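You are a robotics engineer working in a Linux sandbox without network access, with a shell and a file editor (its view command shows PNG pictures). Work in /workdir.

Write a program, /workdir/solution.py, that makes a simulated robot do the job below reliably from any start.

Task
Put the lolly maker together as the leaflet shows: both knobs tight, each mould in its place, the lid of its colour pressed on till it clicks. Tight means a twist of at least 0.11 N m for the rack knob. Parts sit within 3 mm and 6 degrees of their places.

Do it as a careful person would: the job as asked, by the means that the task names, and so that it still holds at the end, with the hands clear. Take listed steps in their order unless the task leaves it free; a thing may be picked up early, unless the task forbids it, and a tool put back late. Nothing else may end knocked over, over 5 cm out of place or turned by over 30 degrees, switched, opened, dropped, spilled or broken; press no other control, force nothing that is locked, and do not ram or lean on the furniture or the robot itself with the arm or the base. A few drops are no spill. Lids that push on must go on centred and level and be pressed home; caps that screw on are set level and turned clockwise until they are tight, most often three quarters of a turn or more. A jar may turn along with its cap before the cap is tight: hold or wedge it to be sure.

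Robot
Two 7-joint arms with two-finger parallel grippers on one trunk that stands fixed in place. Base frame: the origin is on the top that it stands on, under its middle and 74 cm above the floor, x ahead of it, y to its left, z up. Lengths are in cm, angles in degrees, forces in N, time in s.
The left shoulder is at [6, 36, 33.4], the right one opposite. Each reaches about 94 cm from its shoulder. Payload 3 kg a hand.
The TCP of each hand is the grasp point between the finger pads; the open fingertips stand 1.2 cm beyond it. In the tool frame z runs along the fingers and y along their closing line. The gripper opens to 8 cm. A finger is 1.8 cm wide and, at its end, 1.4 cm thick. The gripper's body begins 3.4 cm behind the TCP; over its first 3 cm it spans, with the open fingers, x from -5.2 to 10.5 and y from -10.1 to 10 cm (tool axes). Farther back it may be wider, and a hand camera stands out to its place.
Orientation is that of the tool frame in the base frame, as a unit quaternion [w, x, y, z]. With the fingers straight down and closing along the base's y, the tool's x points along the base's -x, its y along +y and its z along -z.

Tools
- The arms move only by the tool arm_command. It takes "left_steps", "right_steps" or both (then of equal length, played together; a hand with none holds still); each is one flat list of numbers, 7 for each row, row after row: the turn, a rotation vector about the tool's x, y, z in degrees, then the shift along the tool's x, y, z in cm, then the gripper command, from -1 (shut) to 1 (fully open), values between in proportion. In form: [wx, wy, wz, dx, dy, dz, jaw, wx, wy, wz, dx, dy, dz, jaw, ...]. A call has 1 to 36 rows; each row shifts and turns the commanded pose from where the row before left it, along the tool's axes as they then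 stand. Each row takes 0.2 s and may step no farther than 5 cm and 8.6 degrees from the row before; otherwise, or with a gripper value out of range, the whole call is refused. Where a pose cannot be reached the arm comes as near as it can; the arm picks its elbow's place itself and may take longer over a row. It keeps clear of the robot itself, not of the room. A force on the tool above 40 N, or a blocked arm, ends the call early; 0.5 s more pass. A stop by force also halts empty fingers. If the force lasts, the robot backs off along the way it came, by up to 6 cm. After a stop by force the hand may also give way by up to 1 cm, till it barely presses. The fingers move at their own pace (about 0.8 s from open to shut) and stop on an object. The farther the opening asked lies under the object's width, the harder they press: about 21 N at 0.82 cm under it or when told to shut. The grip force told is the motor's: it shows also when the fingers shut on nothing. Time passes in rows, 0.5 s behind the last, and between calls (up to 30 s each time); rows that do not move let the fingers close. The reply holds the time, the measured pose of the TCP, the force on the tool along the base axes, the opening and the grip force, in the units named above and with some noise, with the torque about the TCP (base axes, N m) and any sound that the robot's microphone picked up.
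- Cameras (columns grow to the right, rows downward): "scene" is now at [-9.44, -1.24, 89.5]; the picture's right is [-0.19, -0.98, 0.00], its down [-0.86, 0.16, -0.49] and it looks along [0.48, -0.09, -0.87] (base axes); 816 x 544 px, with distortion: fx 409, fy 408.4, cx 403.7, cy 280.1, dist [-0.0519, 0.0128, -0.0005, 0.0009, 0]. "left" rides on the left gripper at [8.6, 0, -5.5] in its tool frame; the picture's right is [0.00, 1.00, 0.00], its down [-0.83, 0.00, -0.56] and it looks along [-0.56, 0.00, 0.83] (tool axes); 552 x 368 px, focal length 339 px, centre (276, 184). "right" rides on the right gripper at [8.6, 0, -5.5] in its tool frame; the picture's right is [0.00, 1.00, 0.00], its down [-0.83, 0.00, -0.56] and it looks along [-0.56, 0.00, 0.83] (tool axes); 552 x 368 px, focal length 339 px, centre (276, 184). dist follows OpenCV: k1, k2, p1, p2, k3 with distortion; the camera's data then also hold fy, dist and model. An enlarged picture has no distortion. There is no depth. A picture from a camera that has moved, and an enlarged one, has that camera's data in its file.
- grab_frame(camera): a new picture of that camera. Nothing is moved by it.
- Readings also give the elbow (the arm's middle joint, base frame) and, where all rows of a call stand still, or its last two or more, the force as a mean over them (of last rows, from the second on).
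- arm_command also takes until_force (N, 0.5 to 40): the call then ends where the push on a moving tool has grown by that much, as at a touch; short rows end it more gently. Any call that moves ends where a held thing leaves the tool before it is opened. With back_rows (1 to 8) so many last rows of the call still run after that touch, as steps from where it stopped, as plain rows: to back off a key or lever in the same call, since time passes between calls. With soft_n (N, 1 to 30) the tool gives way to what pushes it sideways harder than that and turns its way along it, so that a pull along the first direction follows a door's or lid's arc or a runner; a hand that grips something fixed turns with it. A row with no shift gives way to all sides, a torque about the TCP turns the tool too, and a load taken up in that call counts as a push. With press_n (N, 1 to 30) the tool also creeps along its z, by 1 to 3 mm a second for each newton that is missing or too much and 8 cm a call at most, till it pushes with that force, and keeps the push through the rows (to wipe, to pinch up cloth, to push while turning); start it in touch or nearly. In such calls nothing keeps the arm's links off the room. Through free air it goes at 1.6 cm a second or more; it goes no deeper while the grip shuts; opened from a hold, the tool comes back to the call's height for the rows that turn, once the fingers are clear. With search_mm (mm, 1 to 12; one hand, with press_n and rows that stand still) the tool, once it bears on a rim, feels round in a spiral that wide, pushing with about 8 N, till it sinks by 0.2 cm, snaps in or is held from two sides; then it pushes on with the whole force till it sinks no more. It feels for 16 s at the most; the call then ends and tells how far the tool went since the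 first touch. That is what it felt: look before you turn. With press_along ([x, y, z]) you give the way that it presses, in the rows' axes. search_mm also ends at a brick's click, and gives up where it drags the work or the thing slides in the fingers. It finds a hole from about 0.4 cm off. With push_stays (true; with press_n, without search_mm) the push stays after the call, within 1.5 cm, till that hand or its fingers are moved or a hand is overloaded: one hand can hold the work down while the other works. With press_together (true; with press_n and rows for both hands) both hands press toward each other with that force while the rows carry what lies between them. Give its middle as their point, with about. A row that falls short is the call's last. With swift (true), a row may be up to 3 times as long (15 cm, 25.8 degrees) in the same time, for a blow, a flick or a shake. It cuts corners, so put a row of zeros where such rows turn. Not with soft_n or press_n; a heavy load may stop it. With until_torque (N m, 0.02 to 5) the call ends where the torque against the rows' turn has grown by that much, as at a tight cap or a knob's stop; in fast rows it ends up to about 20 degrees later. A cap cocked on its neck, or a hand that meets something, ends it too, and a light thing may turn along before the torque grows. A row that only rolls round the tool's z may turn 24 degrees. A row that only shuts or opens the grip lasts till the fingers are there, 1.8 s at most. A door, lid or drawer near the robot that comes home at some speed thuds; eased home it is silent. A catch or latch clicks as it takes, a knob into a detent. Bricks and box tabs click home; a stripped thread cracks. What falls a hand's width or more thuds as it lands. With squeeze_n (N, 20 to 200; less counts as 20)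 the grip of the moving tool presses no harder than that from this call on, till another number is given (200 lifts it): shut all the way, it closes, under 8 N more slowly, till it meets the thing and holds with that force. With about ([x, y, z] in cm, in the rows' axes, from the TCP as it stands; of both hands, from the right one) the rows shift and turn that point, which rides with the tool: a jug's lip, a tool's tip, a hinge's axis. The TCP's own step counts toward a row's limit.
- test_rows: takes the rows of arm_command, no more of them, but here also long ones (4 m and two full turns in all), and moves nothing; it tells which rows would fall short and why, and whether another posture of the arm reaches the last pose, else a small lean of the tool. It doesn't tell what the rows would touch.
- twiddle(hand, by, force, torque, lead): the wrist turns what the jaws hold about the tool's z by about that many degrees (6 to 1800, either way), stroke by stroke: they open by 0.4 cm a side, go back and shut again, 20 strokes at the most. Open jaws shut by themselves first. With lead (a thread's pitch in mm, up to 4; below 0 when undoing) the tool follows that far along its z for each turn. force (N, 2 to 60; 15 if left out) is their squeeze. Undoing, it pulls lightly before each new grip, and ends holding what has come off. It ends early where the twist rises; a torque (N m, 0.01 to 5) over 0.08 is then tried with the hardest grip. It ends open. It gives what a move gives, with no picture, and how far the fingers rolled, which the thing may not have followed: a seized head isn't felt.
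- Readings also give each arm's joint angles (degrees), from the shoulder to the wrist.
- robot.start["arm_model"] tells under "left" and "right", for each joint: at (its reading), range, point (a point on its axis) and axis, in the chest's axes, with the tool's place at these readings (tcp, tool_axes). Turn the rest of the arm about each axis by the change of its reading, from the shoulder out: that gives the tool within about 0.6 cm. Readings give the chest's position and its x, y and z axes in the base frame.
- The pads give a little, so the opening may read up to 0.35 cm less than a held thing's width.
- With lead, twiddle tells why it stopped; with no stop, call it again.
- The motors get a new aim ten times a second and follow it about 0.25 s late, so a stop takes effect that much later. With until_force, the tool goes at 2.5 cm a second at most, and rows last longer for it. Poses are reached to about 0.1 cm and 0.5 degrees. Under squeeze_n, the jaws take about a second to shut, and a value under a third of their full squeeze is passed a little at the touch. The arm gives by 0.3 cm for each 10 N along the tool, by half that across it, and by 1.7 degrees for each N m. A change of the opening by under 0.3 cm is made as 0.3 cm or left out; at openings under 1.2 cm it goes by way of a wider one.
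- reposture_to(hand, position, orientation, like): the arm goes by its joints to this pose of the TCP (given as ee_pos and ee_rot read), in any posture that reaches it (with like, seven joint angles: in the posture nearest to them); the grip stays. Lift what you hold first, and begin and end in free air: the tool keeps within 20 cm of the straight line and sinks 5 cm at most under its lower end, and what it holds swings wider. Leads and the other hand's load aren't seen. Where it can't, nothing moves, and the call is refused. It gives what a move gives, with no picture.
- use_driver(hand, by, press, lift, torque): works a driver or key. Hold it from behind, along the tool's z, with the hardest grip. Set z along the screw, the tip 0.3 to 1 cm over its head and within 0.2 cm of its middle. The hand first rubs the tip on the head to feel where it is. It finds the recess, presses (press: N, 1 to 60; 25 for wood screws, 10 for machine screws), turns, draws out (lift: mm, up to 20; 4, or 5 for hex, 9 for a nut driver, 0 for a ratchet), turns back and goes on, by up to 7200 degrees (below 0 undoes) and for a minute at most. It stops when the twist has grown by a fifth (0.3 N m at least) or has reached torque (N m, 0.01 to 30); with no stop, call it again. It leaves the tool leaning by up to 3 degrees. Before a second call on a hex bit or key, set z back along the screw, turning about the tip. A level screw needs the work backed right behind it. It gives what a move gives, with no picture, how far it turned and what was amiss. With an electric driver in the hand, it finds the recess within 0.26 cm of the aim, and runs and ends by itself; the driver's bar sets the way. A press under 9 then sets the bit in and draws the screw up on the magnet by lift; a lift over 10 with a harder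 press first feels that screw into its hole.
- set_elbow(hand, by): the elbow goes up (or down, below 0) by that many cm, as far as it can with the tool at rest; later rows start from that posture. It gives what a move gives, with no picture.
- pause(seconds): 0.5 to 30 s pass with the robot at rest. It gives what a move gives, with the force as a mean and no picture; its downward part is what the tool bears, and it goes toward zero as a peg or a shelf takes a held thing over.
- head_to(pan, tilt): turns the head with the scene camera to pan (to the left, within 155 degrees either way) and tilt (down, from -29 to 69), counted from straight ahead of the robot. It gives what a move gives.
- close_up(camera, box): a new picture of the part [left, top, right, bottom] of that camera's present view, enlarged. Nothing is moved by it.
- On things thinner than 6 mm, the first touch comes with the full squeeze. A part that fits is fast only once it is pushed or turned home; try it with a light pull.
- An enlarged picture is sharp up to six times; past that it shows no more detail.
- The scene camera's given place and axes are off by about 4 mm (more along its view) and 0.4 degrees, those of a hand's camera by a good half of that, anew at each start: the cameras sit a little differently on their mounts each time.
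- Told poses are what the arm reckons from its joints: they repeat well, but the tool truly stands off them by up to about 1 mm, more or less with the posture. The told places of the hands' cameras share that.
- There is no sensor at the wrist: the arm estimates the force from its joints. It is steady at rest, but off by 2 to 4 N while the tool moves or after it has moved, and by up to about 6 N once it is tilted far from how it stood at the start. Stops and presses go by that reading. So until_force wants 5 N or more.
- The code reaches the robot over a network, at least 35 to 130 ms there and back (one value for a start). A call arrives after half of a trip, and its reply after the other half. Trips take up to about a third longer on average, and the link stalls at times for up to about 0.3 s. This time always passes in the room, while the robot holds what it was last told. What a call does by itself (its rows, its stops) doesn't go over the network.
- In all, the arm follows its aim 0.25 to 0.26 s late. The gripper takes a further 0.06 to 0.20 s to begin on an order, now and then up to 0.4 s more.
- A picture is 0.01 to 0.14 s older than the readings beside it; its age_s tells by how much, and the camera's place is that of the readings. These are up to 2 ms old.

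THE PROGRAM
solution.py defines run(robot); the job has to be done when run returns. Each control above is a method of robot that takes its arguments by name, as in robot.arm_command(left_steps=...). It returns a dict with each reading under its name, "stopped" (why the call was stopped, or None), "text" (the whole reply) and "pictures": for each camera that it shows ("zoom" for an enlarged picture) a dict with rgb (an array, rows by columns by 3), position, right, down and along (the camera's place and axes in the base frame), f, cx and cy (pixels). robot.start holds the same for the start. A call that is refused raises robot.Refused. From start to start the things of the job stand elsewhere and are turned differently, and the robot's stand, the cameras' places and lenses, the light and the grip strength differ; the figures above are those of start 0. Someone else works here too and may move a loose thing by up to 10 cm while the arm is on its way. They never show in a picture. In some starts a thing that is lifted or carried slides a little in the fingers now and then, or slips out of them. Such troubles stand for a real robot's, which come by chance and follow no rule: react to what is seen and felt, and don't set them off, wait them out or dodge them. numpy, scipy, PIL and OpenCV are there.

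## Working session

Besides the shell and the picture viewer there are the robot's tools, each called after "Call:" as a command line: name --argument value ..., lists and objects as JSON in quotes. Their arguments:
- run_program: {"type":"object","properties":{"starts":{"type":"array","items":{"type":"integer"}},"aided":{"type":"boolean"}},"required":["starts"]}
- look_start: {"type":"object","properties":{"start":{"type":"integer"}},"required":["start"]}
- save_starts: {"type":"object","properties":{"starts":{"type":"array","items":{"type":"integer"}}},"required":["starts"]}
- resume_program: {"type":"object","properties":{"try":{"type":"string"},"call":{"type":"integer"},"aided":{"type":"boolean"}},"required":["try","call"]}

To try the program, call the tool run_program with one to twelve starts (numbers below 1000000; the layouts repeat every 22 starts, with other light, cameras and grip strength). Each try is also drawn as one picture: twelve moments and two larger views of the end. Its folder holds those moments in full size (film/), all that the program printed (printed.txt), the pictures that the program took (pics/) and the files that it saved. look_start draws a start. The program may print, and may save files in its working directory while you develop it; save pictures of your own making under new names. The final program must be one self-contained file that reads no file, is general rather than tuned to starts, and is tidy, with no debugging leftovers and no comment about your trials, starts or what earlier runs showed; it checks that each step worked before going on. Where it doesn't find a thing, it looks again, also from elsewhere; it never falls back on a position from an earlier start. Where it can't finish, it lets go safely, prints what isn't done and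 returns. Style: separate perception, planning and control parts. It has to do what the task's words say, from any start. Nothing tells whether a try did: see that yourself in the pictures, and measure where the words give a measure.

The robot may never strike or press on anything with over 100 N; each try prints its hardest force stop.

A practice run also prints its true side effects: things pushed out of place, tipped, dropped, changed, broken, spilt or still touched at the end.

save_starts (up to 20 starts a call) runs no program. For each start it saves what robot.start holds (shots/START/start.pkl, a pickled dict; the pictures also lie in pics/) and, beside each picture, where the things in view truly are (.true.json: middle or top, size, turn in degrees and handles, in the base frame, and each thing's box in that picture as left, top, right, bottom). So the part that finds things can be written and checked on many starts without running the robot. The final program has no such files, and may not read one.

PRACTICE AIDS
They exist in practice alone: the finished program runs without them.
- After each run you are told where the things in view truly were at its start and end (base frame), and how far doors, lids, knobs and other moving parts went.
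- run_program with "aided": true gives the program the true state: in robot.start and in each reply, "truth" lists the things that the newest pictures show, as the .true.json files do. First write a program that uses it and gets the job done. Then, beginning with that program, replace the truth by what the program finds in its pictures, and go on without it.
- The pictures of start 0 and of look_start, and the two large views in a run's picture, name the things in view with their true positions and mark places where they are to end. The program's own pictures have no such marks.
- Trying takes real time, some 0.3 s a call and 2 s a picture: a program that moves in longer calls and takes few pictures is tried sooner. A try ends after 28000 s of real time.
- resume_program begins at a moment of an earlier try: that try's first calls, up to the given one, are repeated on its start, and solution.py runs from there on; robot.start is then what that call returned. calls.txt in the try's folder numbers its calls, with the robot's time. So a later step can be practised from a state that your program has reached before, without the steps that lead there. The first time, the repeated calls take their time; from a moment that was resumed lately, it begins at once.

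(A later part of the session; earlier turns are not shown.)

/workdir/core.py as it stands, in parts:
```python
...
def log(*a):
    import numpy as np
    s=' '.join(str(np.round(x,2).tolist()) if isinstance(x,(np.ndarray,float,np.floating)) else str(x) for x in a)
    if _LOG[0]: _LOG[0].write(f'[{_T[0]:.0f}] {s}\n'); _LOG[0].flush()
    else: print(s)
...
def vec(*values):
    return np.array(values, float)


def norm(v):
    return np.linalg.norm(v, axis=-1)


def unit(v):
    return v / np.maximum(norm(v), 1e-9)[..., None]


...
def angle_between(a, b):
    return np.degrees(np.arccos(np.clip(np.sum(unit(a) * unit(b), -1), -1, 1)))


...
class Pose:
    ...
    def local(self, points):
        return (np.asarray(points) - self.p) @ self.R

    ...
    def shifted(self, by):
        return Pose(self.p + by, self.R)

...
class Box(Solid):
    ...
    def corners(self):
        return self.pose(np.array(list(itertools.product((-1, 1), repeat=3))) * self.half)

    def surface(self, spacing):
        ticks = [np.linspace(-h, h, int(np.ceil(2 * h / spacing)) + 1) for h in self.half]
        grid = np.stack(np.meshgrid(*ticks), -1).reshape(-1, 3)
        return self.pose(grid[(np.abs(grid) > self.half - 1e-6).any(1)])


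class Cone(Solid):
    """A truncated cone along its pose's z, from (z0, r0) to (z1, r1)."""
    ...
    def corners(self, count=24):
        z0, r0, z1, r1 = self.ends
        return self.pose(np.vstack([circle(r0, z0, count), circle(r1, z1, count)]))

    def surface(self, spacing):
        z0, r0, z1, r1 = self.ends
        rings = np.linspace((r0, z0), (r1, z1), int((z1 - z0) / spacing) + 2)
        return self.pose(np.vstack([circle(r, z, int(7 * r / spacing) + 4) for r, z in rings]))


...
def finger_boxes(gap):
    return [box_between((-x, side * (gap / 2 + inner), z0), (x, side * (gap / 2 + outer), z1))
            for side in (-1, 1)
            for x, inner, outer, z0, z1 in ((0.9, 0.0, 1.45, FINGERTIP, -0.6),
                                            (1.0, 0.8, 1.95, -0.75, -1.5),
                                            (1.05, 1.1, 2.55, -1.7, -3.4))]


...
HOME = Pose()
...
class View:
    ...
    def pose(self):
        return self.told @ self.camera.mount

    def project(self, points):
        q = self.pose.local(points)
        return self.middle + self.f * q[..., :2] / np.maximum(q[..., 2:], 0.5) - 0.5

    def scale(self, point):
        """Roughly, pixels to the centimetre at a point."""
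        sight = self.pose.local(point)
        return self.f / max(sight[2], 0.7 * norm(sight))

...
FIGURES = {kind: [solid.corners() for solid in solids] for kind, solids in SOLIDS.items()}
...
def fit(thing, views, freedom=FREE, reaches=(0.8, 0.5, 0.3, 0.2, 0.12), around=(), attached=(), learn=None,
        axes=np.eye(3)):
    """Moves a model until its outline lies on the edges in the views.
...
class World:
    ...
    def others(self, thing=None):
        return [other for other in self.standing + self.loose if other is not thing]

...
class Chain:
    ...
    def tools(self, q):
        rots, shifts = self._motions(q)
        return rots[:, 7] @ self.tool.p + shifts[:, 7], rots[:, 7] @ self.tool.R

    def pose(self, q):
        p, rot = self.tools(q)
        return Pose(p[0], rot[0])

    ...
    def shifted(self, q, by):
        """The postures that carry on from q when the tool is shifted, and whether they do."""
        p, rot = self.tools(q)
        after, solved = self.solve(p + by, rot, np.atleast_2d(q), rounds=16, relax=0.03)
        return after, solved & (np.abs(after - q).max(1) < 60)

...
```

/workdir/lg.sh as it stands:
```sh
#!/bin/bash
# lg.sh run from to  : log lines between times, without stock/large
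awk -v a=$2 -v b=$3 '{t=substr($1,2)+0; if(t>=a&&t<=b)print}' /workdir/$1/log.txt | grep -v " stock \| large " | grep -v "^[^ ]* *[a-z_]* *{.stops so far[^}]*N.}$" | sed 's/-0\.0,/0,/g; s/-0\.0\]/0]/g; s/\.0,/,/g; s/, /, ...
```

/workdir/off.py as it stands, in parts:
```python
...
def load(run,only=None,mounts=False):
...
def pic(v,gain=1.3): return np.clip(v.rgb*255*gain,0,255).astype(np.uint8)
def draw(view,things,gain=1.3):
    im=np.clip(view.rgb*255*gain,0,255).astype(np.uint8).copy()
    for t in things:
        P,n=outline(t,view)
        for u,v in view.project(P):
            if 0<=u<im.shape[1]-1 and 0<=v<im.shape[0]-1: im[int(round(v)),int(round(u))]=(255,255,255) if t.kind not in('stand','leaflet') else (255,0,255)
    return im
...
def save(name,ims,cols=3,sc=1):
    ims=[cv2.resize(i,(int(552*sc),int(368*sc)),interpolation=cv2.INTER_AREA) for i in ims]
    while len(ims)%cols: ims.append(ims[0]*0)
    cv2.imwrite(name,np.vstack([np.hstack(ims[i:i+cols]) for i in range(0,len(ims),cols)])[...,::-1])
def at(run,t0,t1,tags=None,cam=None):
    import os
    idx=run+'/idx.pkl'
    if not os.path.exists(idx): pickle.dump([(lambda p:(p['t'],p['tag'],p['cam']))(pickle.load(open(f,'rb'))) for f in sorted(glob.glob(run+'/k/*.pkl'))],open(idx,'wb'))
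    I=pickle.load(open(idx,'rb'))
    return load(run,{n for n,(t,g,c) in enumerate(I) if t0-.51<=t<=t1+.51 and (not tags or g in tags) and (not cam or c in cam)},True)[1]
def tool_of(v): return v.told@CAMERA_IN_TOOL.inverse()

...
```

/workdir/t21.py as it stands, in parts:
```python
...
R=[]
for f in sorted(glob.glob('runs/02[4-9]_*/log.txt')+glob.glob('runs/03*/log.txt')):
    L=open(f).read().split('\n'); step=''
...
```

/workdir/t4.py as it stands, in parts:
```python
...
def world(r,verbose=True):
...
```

```bash
cd /workdir && python - <<'E'
import pickle,glob,json
for n in range(0,22):
    f=glob.glob(f'shots/{n}/pics/*scene.true.json') or glob.glob(f'shots/{n}/*scene.true.json')
    T=json.load(open(f[0])); T=T if isinstance(T,list) else T.get('things',T)
    out={}
    for t in T:
        k=t['name'].split()[-1] if not t['name'].split()[-1].isdigit() else t['name'].split()[-2]
        out.setdefault(k,set()).add(tuple(t.get('size',())))
    print(n,{k:v for k,v in out.items()} if n<2 else {k:v for k,v in out.items() if k in('stand','rack','mould')})
E
```

```text
0 {'stand': {(25.0, 11.6, 6.0)}, 'rack': {(24.2, 10.8, 0.8)}, 'mould': {(3.6, 3.4, 6.6)}, 'knob': {(2.7, 2.7, 1.5)}, 'lid': {(4.2, 4.2, 8.2)}}
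1 {'stand': {(25.0, 11.6, 6.0)}, 'rack': {(24.2, 10.8, 0.8)}, 'mould': {(3.6, 3.4, 6.6)}, 'knob': {(2.7, 2.7, 1.5)}, 'lid': {(4.2, 4.2, 8.2)}}
2 {'stand': {(25.0, 11.6, 6.0)}, 'rack': {(24.2, 10.8, 0.8)}, 'mould': {(3.6, 3.4, 6.6)}}
3 {'stand': {(25.0, 11.6, 6.0)}, 'rack': {(24.2, 10.8, 0.8)}, 'mould': {(3.6, 3.4, 6.6)}}
4 {'stand': {(25.0, 11.6, 6.0)}, 'rack': {(24.2, 10.8, 0.8)}, 'mould': {(3.6, 3.4, 6.6)}}
5 {'stand': {(25.0, 11.6, 6.0)}, 'rack': {(24.2, 10.8, 0.8)}, 'mould': {(3.6, 3.4, 6.6)}}
6 {'stand': {(25.0, 11.6, 6.0)}, 'rack': {(24.2, 10.8, 0.8)}, 'mould': {(3.6, 3.4, 6.6)}}
7 {'stand': {(25.0, 11.6, 6.0)}, 'rack': {(24.2, 10.8, 0.8)}, 'mould': {(3.6, 3.4, 6.6)}}
8 {'stand': {(25.0, 11.6, 6.0)}, 'rack': {(24.2, 10.8, 0.8)}, 'mould': {(3.6, 3.4, 6.6)}}
9 {'stand': {(25.0, 11.6, 6.0)}, 'rack': {(24.2, 10.8, 0.8)}, 'mould': {(3.6, 3.4, 6.6)}}
10 {'stand': {(25.0, 11.6, 6.0)}, 'rack': {(24.2, 10.8, 0.8)}, 'mould': {(3.6, 3.4, 6.6)}}
11 {'stand': {(25.0, 11.6, 6.0)}, 'rack': {(24.2, 10.8, 0.8)}, 'mould': {(3.6, 3.4, 6.6)}}
12 {'stand': {(25.0, 11.6, 6.0)}, 'rack': {(24.2, 10.8, 0.8)}, 'mould': {(3.6, 3.4, 6.6)}}
13 {'stand': {(25.0, 11.6, 6.0)}, 'rack': {(24.2, 10.8, 0.8)}, 'mould': {(3.6, 3.4, 6.6)}}
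14 {'stand': {(25.0, 11.6, 6.0)}, 'rack': {(24.2, 10.8, 0.8)}, 'mould': {(3.6, 3.4, 6.6)}}
15 {'stand': {(25.0, 11.6, 6.0)}, 'rack': {(24.2, 10.8, 0.8)}, 'mould': {(3.6, 3.4, 6.6)}}
16 {'stand': {(25.0, 11.6, 6.0)}, 'rack': {(24.2, 10.8, 0.8)}, 'mould': {(3.6, 3.4, 6.6)}}
17 {'stand': {(25.0, 11.6, 6.0)}, 'rack': {(24.2, 10.8, 0.8)}, 'mould': {(3.6, 3.4, 6.6)}}
18 {'stand': {(25.0, 11.6, 6.0)}, 'rack': {(24.2, 10.8, 0.8)}, 'mould': {(3.6, 3.4, 6.6)}}
19 {'stand': {(25.0, 11.6, 6.0)}, 'rack': {(24.2, 10.8, 0.8)}, 'mould': {(3.6, 3.4, 6.6)}}
20 {'stand': {(25.0, 11.6, 6.0)}, 'rack': {(24.2, 10.8, 0.8)}, 'mould': {(3.6, 3.4, 6.6)}}
21 {'stand': {(25.0, 11.6, 6.0)}, 'rack': {(24.2, 10.8, 0.8)}, 'mould': {(3.6, 3.4, 6.6)}}
```

```bash
cd /workdir && cat > a1.py <<'E'
from off import *
ims=[]
for run,cam in (('030_start101','left'),('030_start101','right'),('027_start99','left'),('027_start97','right'),('027_start98','left'),('029_start102','right')):
    V=at('runs/'+run,100,200,None,cam)
    V=[v for v in V if v.f<400] or at('runs/'+run,0,100,['wide'],cam)
    v=V[0]; tool=tool_of(v); im=pic(v).copy()
    for b in finger_boxes(8.0)[::3]:
        for u,w in v.project(tool(b.surface(.25))):
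            if 0<=u<551 and 0<=w<367: im[int(round(w)),int(round(u))]=(255,0,255)
    print(run,cam,v.t,v.camera.mount.p)
    ims.append(cv2.resize(im[240:],None,fx=3,fy=3,interpolation=cv2.INTER_CUBIC))
cv2.imwrite('/tmp/a.png',np.vstack(ims[:4])[...,::-1])
E
python a1.py
```

```text
030_start101 left 102.6 [-0.36  0.27 -0.68]
030_start101 right 149.4 [-0.06 -0.06 -0.72]
027_start99 left 112.6 [0.01 0.08 0.01]
027_start97 right 151.2 [-0.19 -0.25  0.56]
027_start98 left 103.1 [-0.18  0.09 -0.55]
029_start102 right 162.8 [-0.08 -0.02 -0.46]
```

View /tmp/a.png

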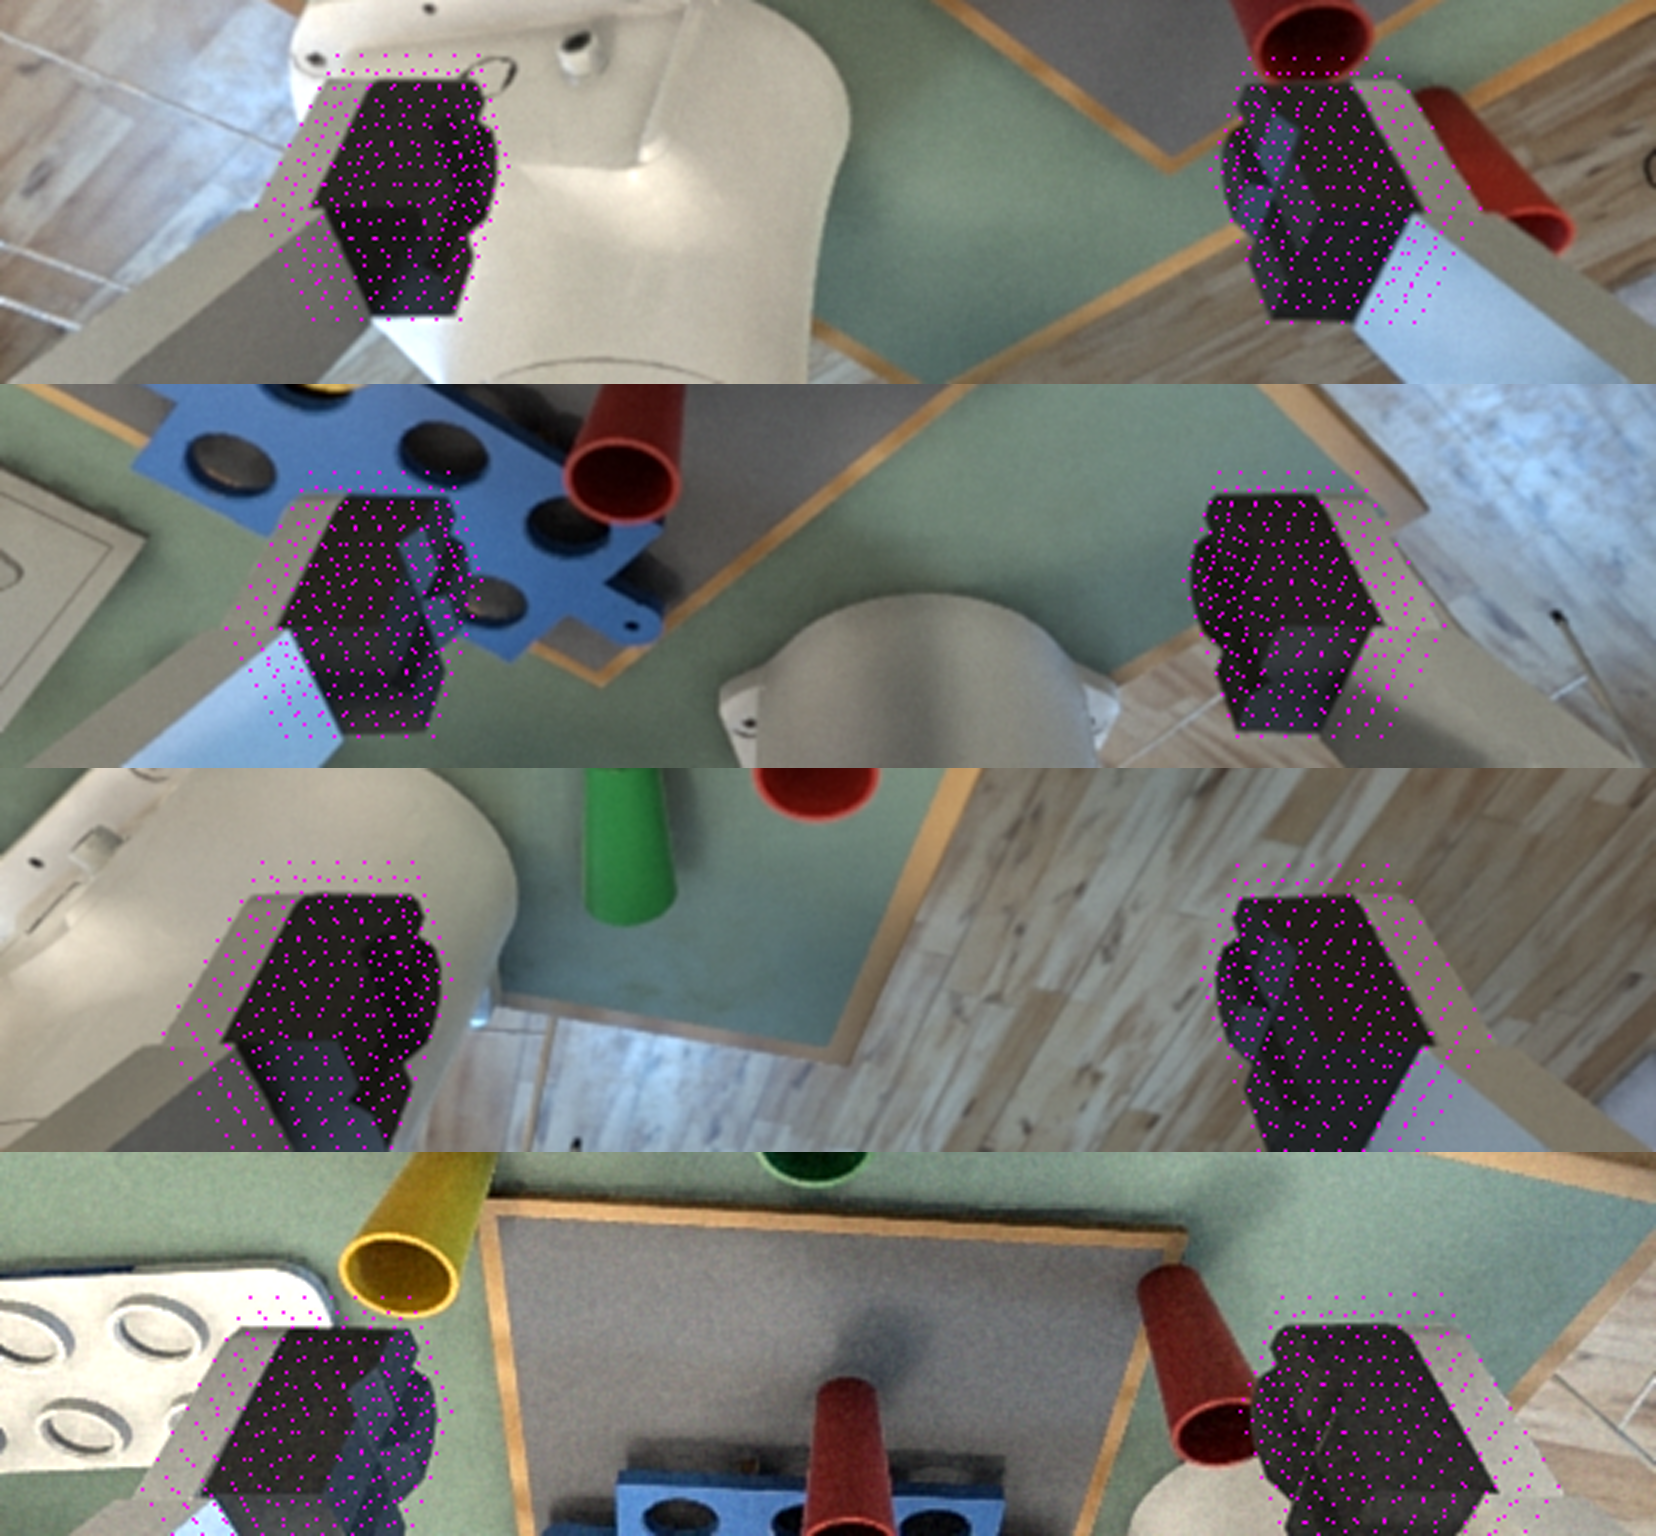

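```bash
cd /workdir && cat > a1.py <<'E'
from off import *
ims=[]
for run,t in (('030_start101',870),('030_start101',1264),('027_start88',1021),('027_start96',1052),('029_start101',906)):
    V=at('runs/'+run,t,t,['pass']); V=V[-2:]
    w=V[0].world; th=w.inhand[0]; h=list(w.held)[0]; tool=w.tools[h]
    res=[]
    for views in ([V[0]],[V[1]],V):
        best=None
        for dx in (-.4,0,.4):
          for dz in (-.4,0,.4):
            f=fit(th.at(th.pose.shifted(tool.R@vec(dx,0,dz))),views,(1,1,1,10,10,10),(.6,.4,.25,.15,.1),w.others())
            if best is None or f.support>best.support: best=f
        res.append(best.thing)
        print(run,len(views),views[0].camera.name,'was',tool.local(th.centre),tool.R.T@th.pose.axis,'now',tool.local(best.thing.centre),tool.R.T@best.thing.pose.axis,round(best.support,2),round(best.seen,2))
    def d(v,t):
        im=draw(v,[t]); im[v.open==0]//=2; return im
    ims+=[d(V[0],res[0]),d(V[1],res[0]),d(V[1],res[1])]
save('/tmp/a.png',ims[:12],3,1)
E
python a1.py
```

```text
030_start101 1 right was [ 1.58 -0.02 -0.03] [ 0.98 -0.   -0.19] now [ 1.65 -0.14 -0.3 ] [ 0.99  0.03 -0.12] 0.87 0.37
030_start101 1 left was [ 1.58 -0.02 -0.03] [ 0.98 -0.   -0.19] now [ 2.12 -0.06 -0.4 ] [ 1.   -0.01 -0.1 ] 0.93 0.44
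030_start101 2 right was [ 1.58 -0.02 -0.03] [ 0.98 -0.   -0.19] now [ 1.41 -0.02  0.12] [ 1.    0.05 -0.08] 0.68 0.43
030_start101 1 left was [ 1.55  0.02 -0.03] [ 0.99  0.01 -0.17] now [ 1.61  0.01 -0.37] [ 1.    0.01 -0.08] 0.95 0.42
030_start101 1 right was [ 1.55  0.02 -0.03] [ 0.99  0.01 -0.17] now [ 2.07  0.24 -0.03] [ 0.97  0.02 -0.22] 0.84 0.5
030_start101 2 left was [ 1.55  0.02 -0.03] [ 0.99  0.01 -0.17] now [1.36 0.11 0.36] [ 0.99  0.03 -0.17] 0.58 0.52
027_start88 1 right was [-1.66 -0.   -0.04] [-1.    0.   -0.07] now [-1.72  0.01  0.03] [-1.    0.02 -0.07] 1.0 0.13
027_start88 1 left was [-1.66 -0.   -0.04] [-1.    0.   -0.07] now [-2.06 -0.   -0.44] [-1.    0.   -0.07] 0.0 0.17
027_start88 2 right was [-1.66 -0.   -0.04] [-1.    0.   -0.07] now [-1.99 -0.08  0.25] [-0.99 -0.03 -0.1 ] 0.57 0.14
027_start96 1 left was [ 1.59 -0.01 -0.04] [ 0.99 -0.01 -0.12] now [ 1.57  0.01 -0.22] [ 1.   -0.01 -0.08] 1.0 0.38
027_start96 1 right was [ 1.59 -0.01 -0.04] [ 0.99 -0.01 -0.12] now [ 2.08  0.21 -0.16] [ 0.99  0.   -0.11] 1.0 0.47
027_start96 2 left was [ 1.59 -0.01 -0.04] [ 0.99 -0.01 -0.12] now [1.34 0.04 0.28] [ 1.    0.   -0.05] 0.7 0.48
029_start101 1 right was [ 1.62 -0.02 -0.04] [ 0.98 -0.   -0.17] now [ 1.72 -0.13 -0.3 ] [ 0.99  0.02 -0.1 ] 0.84 0.39
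029_start101 1 left was [ 1.62 -0.02 -0.04] [ 0.98 -0.   -0.17] now [ 2.14 -0.06 -0.34] [ 1.   -0.01 -0.1 ] 0.91 0.44
029_start101 2 right was [ 1.62 -0.02 -0.04] [ 0.98 -0.   -0.17] now [ 1.7  -0.01 -0.24] [ 0.99 -0.02 -0.12] 0.59 0.4
```

View /tmp/a.png

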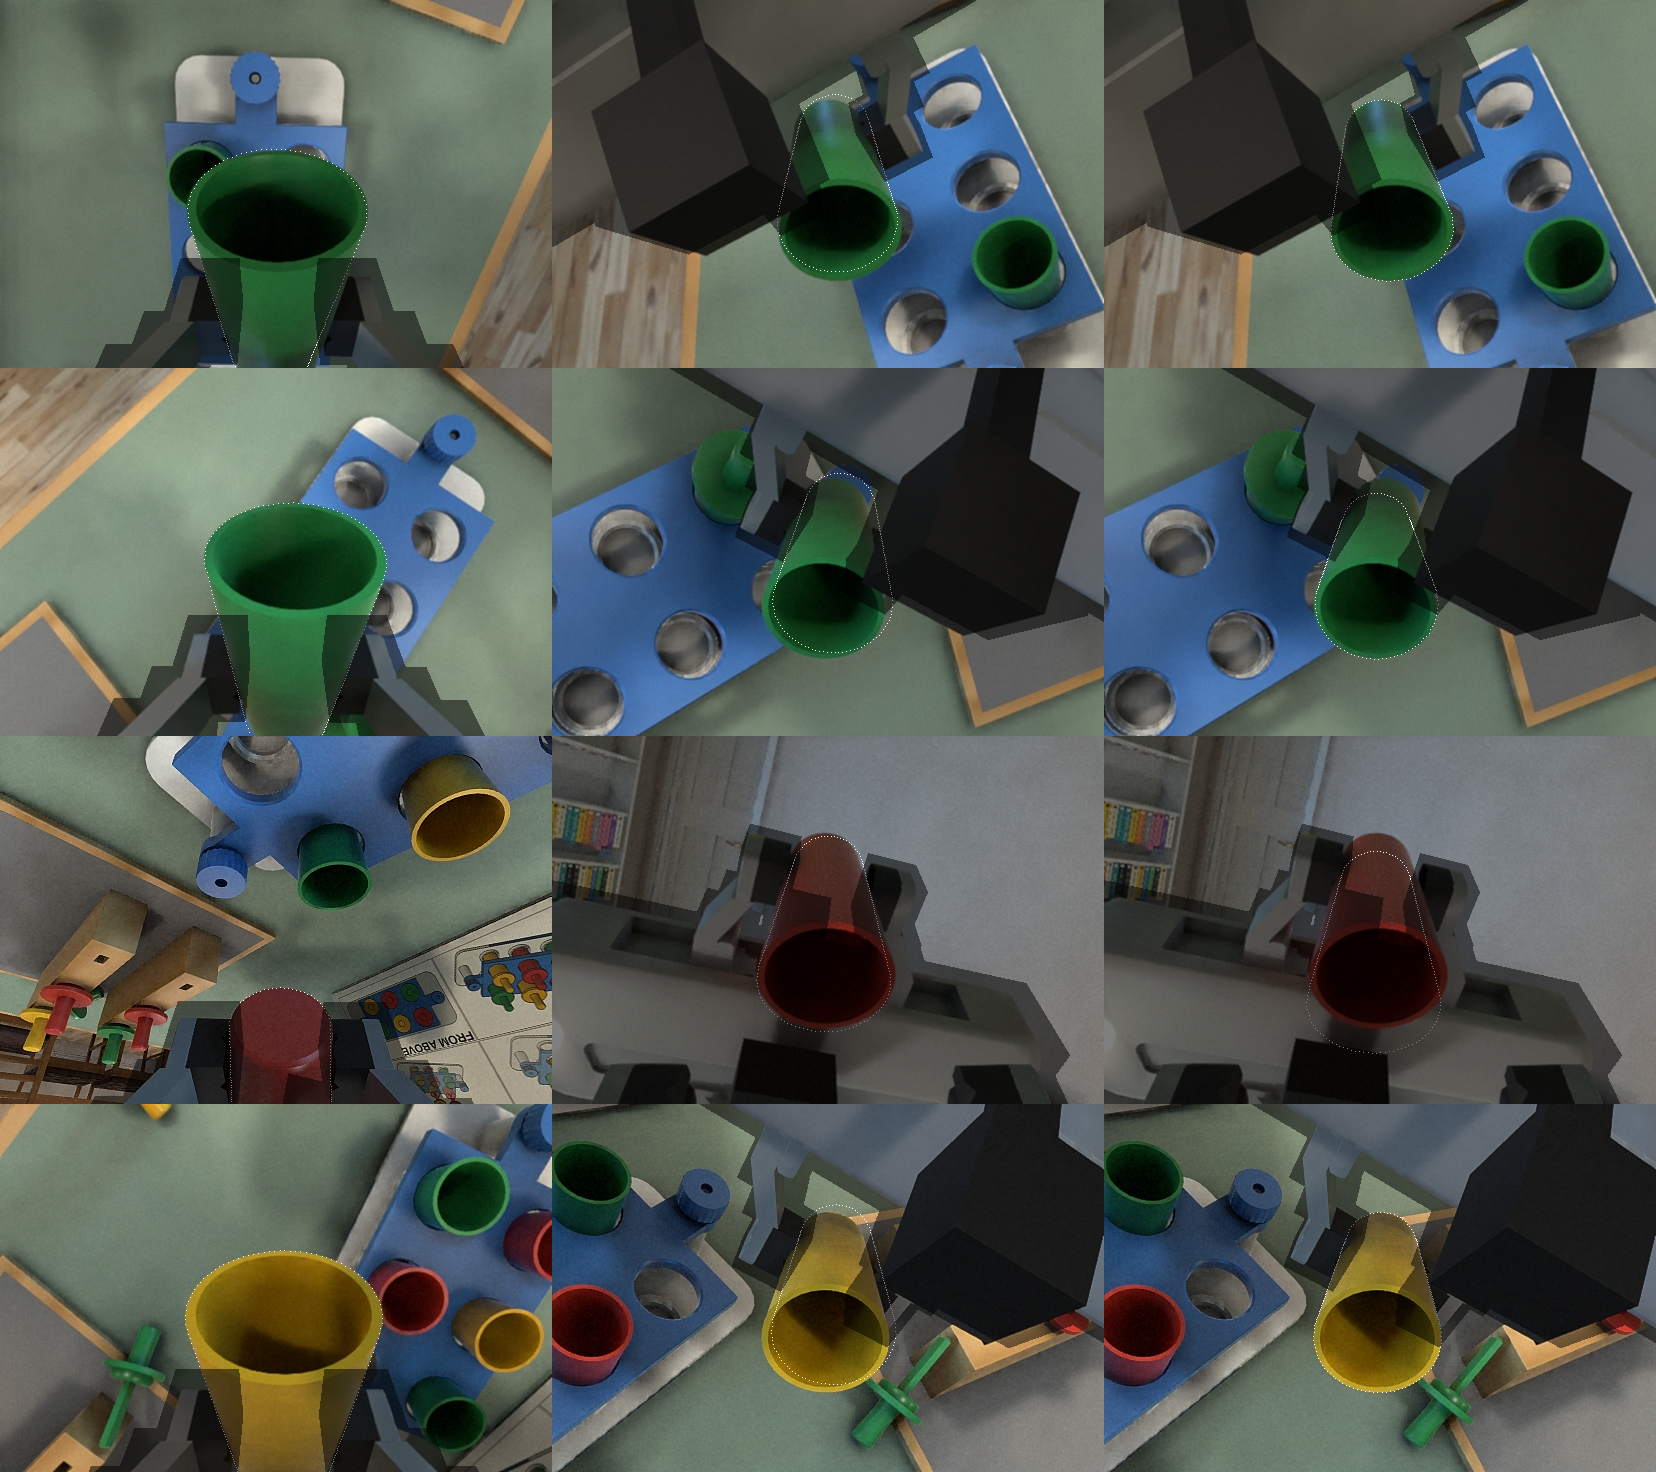

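```bash
cd /workdir && cat > a1.py <<'E'
from off import *
import core,re
cases=[]
for run in sorted(glob.glob('runs/027*')+glob.glob('runs/029*')+['runs/030_start101']):
    L=open(run+'/log.txt').read().split('\n')
    for i,l in enumerate(L):
        if '] pass ' in l and 'gap 2.' in L[i+1]:
            t=float(L[i+1][1:L[i+1].index(']')]); V=at(run,t,t,['pass'])[-2:]
            if len(V)==2 and V[0].world.inhand[0].kind=='mould': cases.append((run,t,V))
print(len(cases))
for r0,r1,H in ((1.3,1.75,6.6),(1.3,1.8,6.6),(1.3,1.83,6.6),(1.35,1.8,6.6),(1.25,1.8,6.6),(1.3,1.86,6.6)):
    FIGURES['mould']=[Cone(HOME,0,r0,H,r1).corners()]
    out=[]
    for run,t,V in cases:
        w=V[0].world; th=w.inhand[0]; h=list(w.held)[0]; tool=w.tools[h]
        f=fit(th,V,(.5,.5,.5,5,5,5),(.6,.4,.25,.15,.1),w.others())
        out.append([f.support,*(tool.local(f.thing.centre)-tool.local(th.centre))])
    out=np.array(out); print(r0,r1,H,out[:,0],'z',out[:,3], 'mean',out.mean(0))
E
python a1.py
```

```text
10
1.3 1.75 6.6 [0.47 0.66 0.58 0.7  0.99 1.   1.   0.76 0.52 0.58] z [ 0.03  0.01 -0.2  -0.17 -0.15  0.11  0.2   0.06 -0.24  0.37] mean [ 0.73 -0.03  0.01  0.  ]
1.3 1.8 6.6 [0.49 0.91 0.88 0.94 0.99 0.99 1.   1.   0.51 0.61] z [ 0.14  0.15 -0.14 -0.1  -0.18  0.13  0.2   0.07 -0.05  0.36] mean [ 0.83 -0.08  0.01  0.06]
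1.3 1.83 6.6 [0.52 1.   0.88 0.93 0.99 0.9  1.   1.   0.79 0.77] z [ 0.15  0.12 -0.07 -0.03 -0.15  0.1   0.21  0.12  0.08  0.23] mean [ 0.88 -0.11  0.01  0.08]
1.35 1.8 6.6 [0.56 0.91 0.91 0.95 1.   0.89 1.   0.99 0.66 0.63] z [ 0.22  0.18 -0.11 -0.06 -0.13  0.09  0.2   0.12  0.19  0.37] mean [ 0.85 -0.11  0.    0.11]
1.25 1.8 6.6 [0.46 0.89 0.87 0.94 0.99 1.   1.   1.   0.77 0.6 ] z [-0.03  0.14 -0.15 -0.13 -0.21  0.15  0.16  0.03  0.08  0.31] mean [ 0.85 -0.05  0.    0.03]
1.3 1.86 6.6 [0.5  1.   0.84 0.91 0.92 0.81 1.   1.   0.82 0.76] z [ 0.15  0.17 -0.    0.03 -0.14  0.08  0.21  0.17 -0.03  0.28] mean [ 0.86 -0.14  0.01  0.09]
```

```bash
cd /workdir && cat > a2.py <<'E'
from off import *
import core,re
ims=[]
for run in sorted(glob.glob('runs/027*')+glob.glob('runs/029*')):
    for v in at(run,0,3000,['confirm']):
        if v.f<500: continue
        w=v.world; mid=min(w.loose,key=lambda t:norm(v.project(t.centre)-(276,184)))
        if mid.kind=='mould' and mid.pose.tilt>70 and abs(angle_between(mid.pose.axis,mid.centre-v.pose.p)-90)<22:
            f=fit(mid,[v],(.1,.1,.05,5,5,5),around=w.others(mid)); c=v.project(mid.centre).astype(int); s=int(v.scale(mid.centre)*4.5)
            im=np.pad(draw(v,[f.thing]),((s,s),(s,s),(0,0)))[c[1]:c[1]+2*s,c[0]:c[0]+2*s]; ims.append(cv2.resize(im,(550,550),interpolation=cv2.INTER_CUBIC)); print(run,v.t,f.support)
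    if len(ims)>=6: break
while len(ims)<6: ims.append(ims[0])
cv2.imwrite('/tmp/a.png',np.vstack([np.hstack(ims[:3]),np.hstack(ims[3:6])])[...,::-1])
E
python a2.py
```

```text
runs/029_start102 914.6 0.9575757575757575
runs/029_start102 1046.7 0.9052631578947369
runs/029_start106 926.4 0.9894736842105263
```

View /tmp/a.png

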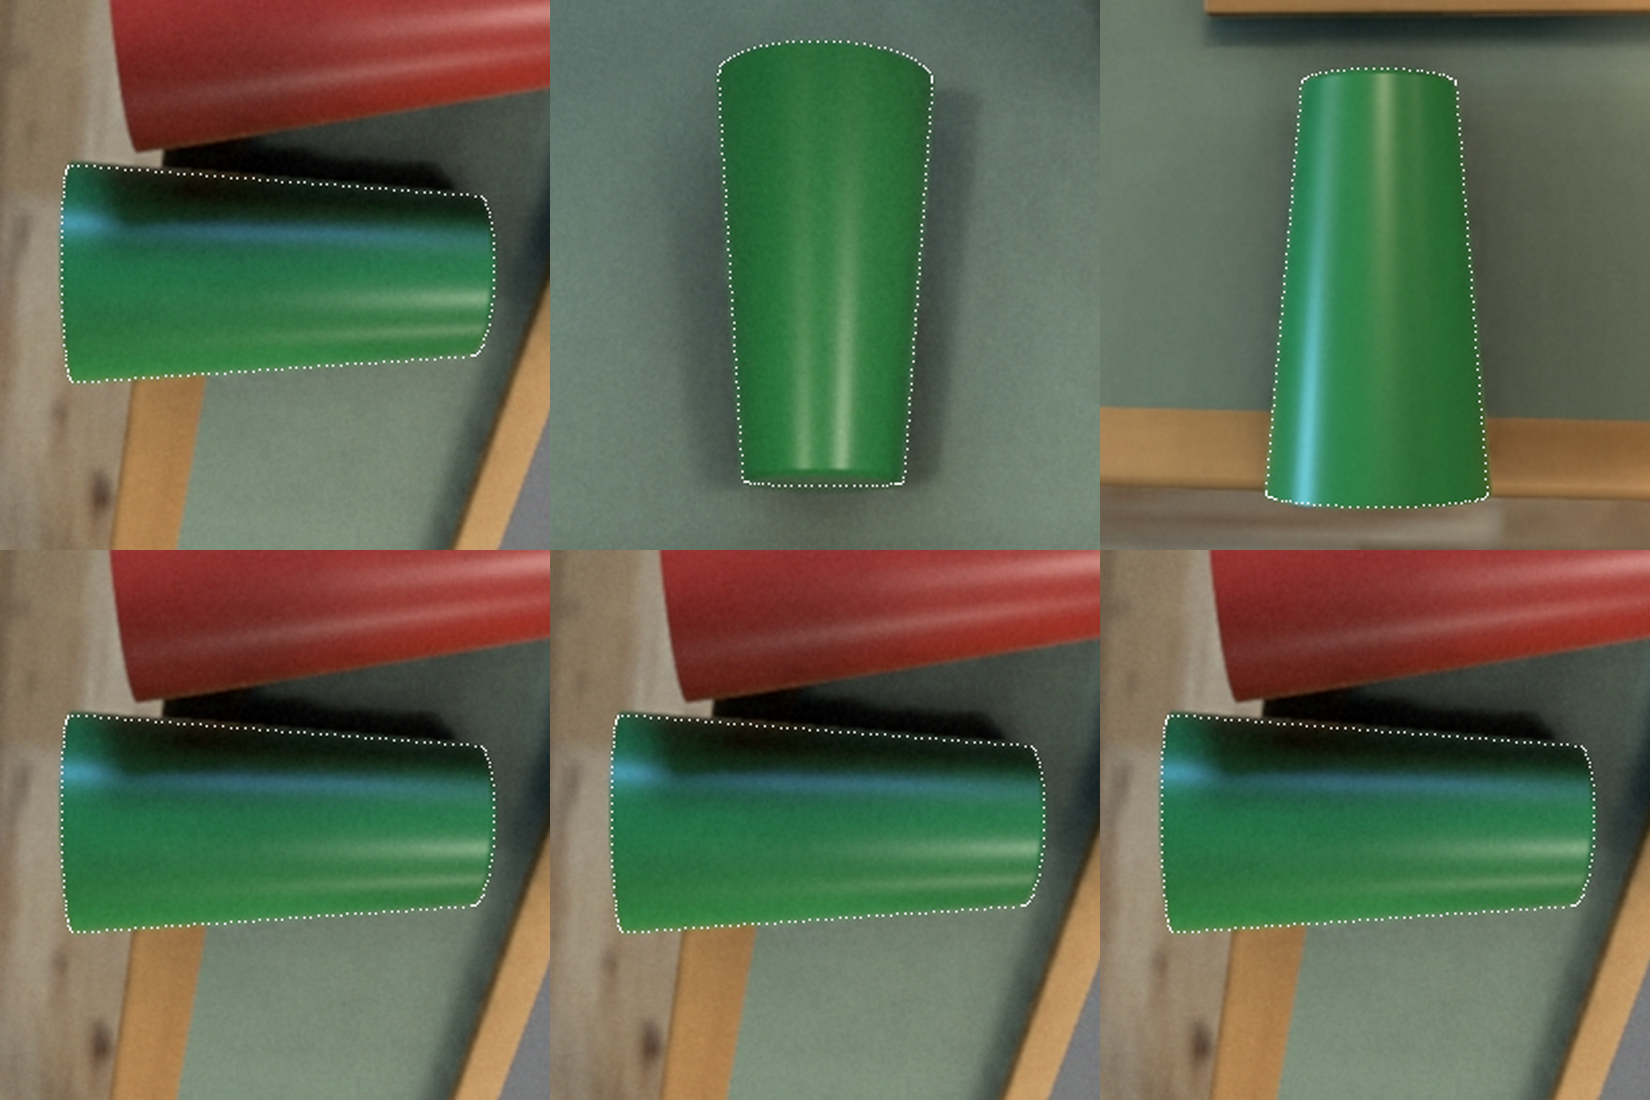

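```bash
cd /workdir && cat > a2.py <<'E'
from off import *
import core,re
cases=[]
for run in sorted(glob.glob('runs/027*')+glob.glob('runs/029*')):
    for v in at(run,0,3000,['held']):
        w=v.world
        if w.inhand and w.inhand[0].kind=='mould': cases.append((run,v))
print(len(cases))
for r0,r1 in ((1.3,1.75),(1.3,1.8),(1.27,1.8),(1.33,1.8),(1.3,1.83)):
    FIGURES['mould']=[Cone(HOME,0,r0,6.6,r1).corners()]
    out=[]
    for run,v in cases:
        w=v.world; th=w.inhand[0]; h=list(w.held)[0]; tool=w.tools[h]
        hinge=tool.R[:,1]; across=unit(np.cross(hinge,th.pose.axis)); axes=np.column_stack([across,hinge,np.cross(across,hinge)])
        f=fit(th,[v],(.5,.1,.5,2,5,2),(.6,.4,.25,.15,.1),w.others(),axes=axes)
        d=(f.thing.centre-th.centre)@axes; d[0]*=np.sign(across@(v.pose.p-th.centre))
        out.append([angle_between(th.pose.axis,-tool.axis),f.support,*d,angle_between(f.thing.pose.axis,th.pose.axis)])
    out=np.array(out); a=out[out[:,0]<35]; b=out[out[:,0]>60]
    print(r0,r1,'top',len(a),np.median(a[:,1:],0),a[:,1:].std(0),'side',len(b),np.median(b[:,1:],0),b[:,1:].std(0))
E
python a2.py
```

```text
77
1.3 1.75 top 65 [ 1.    0.03 -0.    0.02  1.59] [0.05 0.09 0.04 0.13 0.56] side 9 [1.   0.09 0.01 0.14 1.14] [0.04 0.14 0.02 0.11 0.49]
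1.3 1.8 top 65 [ 1.   -0.08 -0.   -0.04  0.69] [0.06 0.08 0.04 0.12 0.4 ] side 9 [1.   0.01 0.01 0.08 1.18] [0.04 0.09 0.02 0.11 0.33]
1.27 1.8 top 65 [1.   0.03 0.   0.14 0.95] [0.05 0.09 0.04 0.14 0.63] side 9 [1.   0.03 0.02 0.06 1.15] [0.05 0.08 0.02 0.1  0.56]
1.33 1.8 top 65 [ 1.   -0.18 -0.   -0.21  1.05] [0.05 0.08 0.04 0.13 0.45] side 9 [1.   0.   0.01 0.07 1.22] [0.04 0.09 0.02 0.1  0.39]
1.3 1.83 top 65 [ 1.   -0.15 -0.   -0.08  0.98] [0.06 0.08 0.04 0.12 0.63] side 9 [ 1.   -0.05  0.01  0.    1.24] [0.05 0.08 0.02 0.13 0.69]
```

```bash
cd /workdir && ./lg.sh runs/030_start101 1330 1460 190; cat > a1.py <<'E'
from off import *
V=at('runs/030_start101',1360,1450,['confirm','held','pass'])
for v in V: print(v.n,v.t,v.tag,v.camera.name)
ims=[draw(v,v.world.inhand or v.world.loose) for v in V]
save('/tmp/a.png',ims[:9],3,1)
E
python a1.py
```

```text
[1335] stand [-0.09,-0.08,-0.01] 0.02 sup 0.86 0.49
[1335] mounted 5 loose 10
[1335] STEP the green mould at the front left
[1335] pick green mould [46.91,-3.11,4.48] tilt 10.55 left place 0 3.35 5.35 cost 3.55 [-12.49,31.73,53.36,125.16,-25.44,35.7,-60.89]
[1345] confirm green mould [46.91,-3.11,4.48] shift 0.1 sup 0.83 0.56 share 0.22
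[1345] joint [46.93,-3.11,4.45] tilt 10.69 sup 0.85
[1349] advance left short [0.01,-0.01,0] force [-1.9,0.6,2.0]
[1350] closed left gap 3.39 for 3.35 force [-1.3,0.3,1.5]
[1352] held [0,0,0.17] [-0.36,1.94,-0.04] sup 1.0 0.68 1 gap 3.39
[1352] STEP the green mould at the front left
[1352] place left [46.96,-3.16,6.67] tilt 1.97 4.75 cost 1.01 [-10.86,25.13,56.16,121.36,-25.83,47.83,-84.09]
[1355] held [0.01,-0.02,0.17] [-0.17,-0.85,-0.04] sup 1.0 0.68 1 gap 3.39
[1355] stand [0.08,0.1,-0.01] -0.19 sup 0.92 0.26
[1360] advance left short [0.03,-0.04,-0.03] force [-2.1,-1.3,3.1]
[1360] held [0,0,0.04] [0.01,-0.49,-0.03] sup 1.0 0.68 1 gap 3.39
[1360] stand [-0.03,-0.01,-0.01] 0.07 sup 0.96 0.21
[1368] sunk [-0.04,-0.05,-0.17] force [-1.3,-0.4,2.7]
[1372] stand [0.05,-0.01,-0.01] -0.05 sup 0.83 0.33
[1372] seated green mould [0.03,0.02,-0.03] tilt 0.32 sup 0.9 0.52
[1372] STEP the green lid at the front left
[1372] pick green lid [56.08,39.13,2.2] tilt 114.6 left pass -115 0.5 2.9 cost 7.34 [-16.09,11.67,9.57,136.76,-2.9,31.81,-94.39]
[1379] confirm green lid [56.08,39.13,2.2] shift 0.07 sup 0.99 1.0 share 0.83
[1379] joint [56.06,39.12,2.2] tilt 114.88 sup 0.95
[1384] advance left short [0.02,0.03,0.05] force [-0.5,-0.9,1.6]
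[1385] closed left gap 0.41 for 0.5 force [0.3,-0.9,2.5]
[1388] held [0,0,0.0] [0,0,0.0] sup 0.0 0.0 1 gap 0.26
[1388] STEP the green lid at the front left
[1395] held [0,0,0.0] [0,0,0] sup 0.0 0.0 1 gap 0.26
[1395] pass [52,7.42,16.11] [-6.4,14.7,33.7,134.4,64.1,30.6,-120.9] [52,2.22,17.52] [-28.59,28.88,51.38,131.12,88.84,48.61,-1.17] 2.83
[1400] held [1.75,0,1.73] [-0.31,40.31,0.02] sup 0.22 0.63 7 gap 0.26
[1404] advance right short [-0.02,-0.02,0.0] force [-0.6,-3,-2.2]
[1405] closed right gap 0.0 for 1.45 force [-0.7,-3.2,-2.4]
[1409] TROUBLE the right hand has missed the green lid 
[1430] stand [-0.05,-0.01,-0.01] 0.16 sup 0.91 0.57
[1430] mounted 6 loose 8
[1430] STEP the green lid at the front left
[1442] held [0,0,0.0] [0,0,0.0] sup 0.0 0.0 1 gap 0.26
[1442] pass [53.25,-2.81,16.17] [11.6,27.3,20.8,113,42.1,49.6,-120.0] [50.66,-7.24,17.54] [-0.96,3.49,19.33,153.59,131.09,57.73,-12.91] 3.67
[1449] held [1.91,0,1.7] [-0.8,41.01,0.06] sup 0.19 0.66 7 gap 0.26
[1453] advance right short [-0.04,-0.01,-0.02] force [-1.9,-3.4,-3.3]
[1454] closed right gap 0.0 for 1.45 force [-1.9,-3.5,-3.2]
[1457] TROUBLE the right hand has missed the green lid 
133 1379.2 confirm left
134 1387.8 held left
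135 1395.0 pass left
136 1400.4 pass left
137 1400.4 pass right
142 1442.1 pass left
143 1449.0 pass left
144 1449.0 pass right
```

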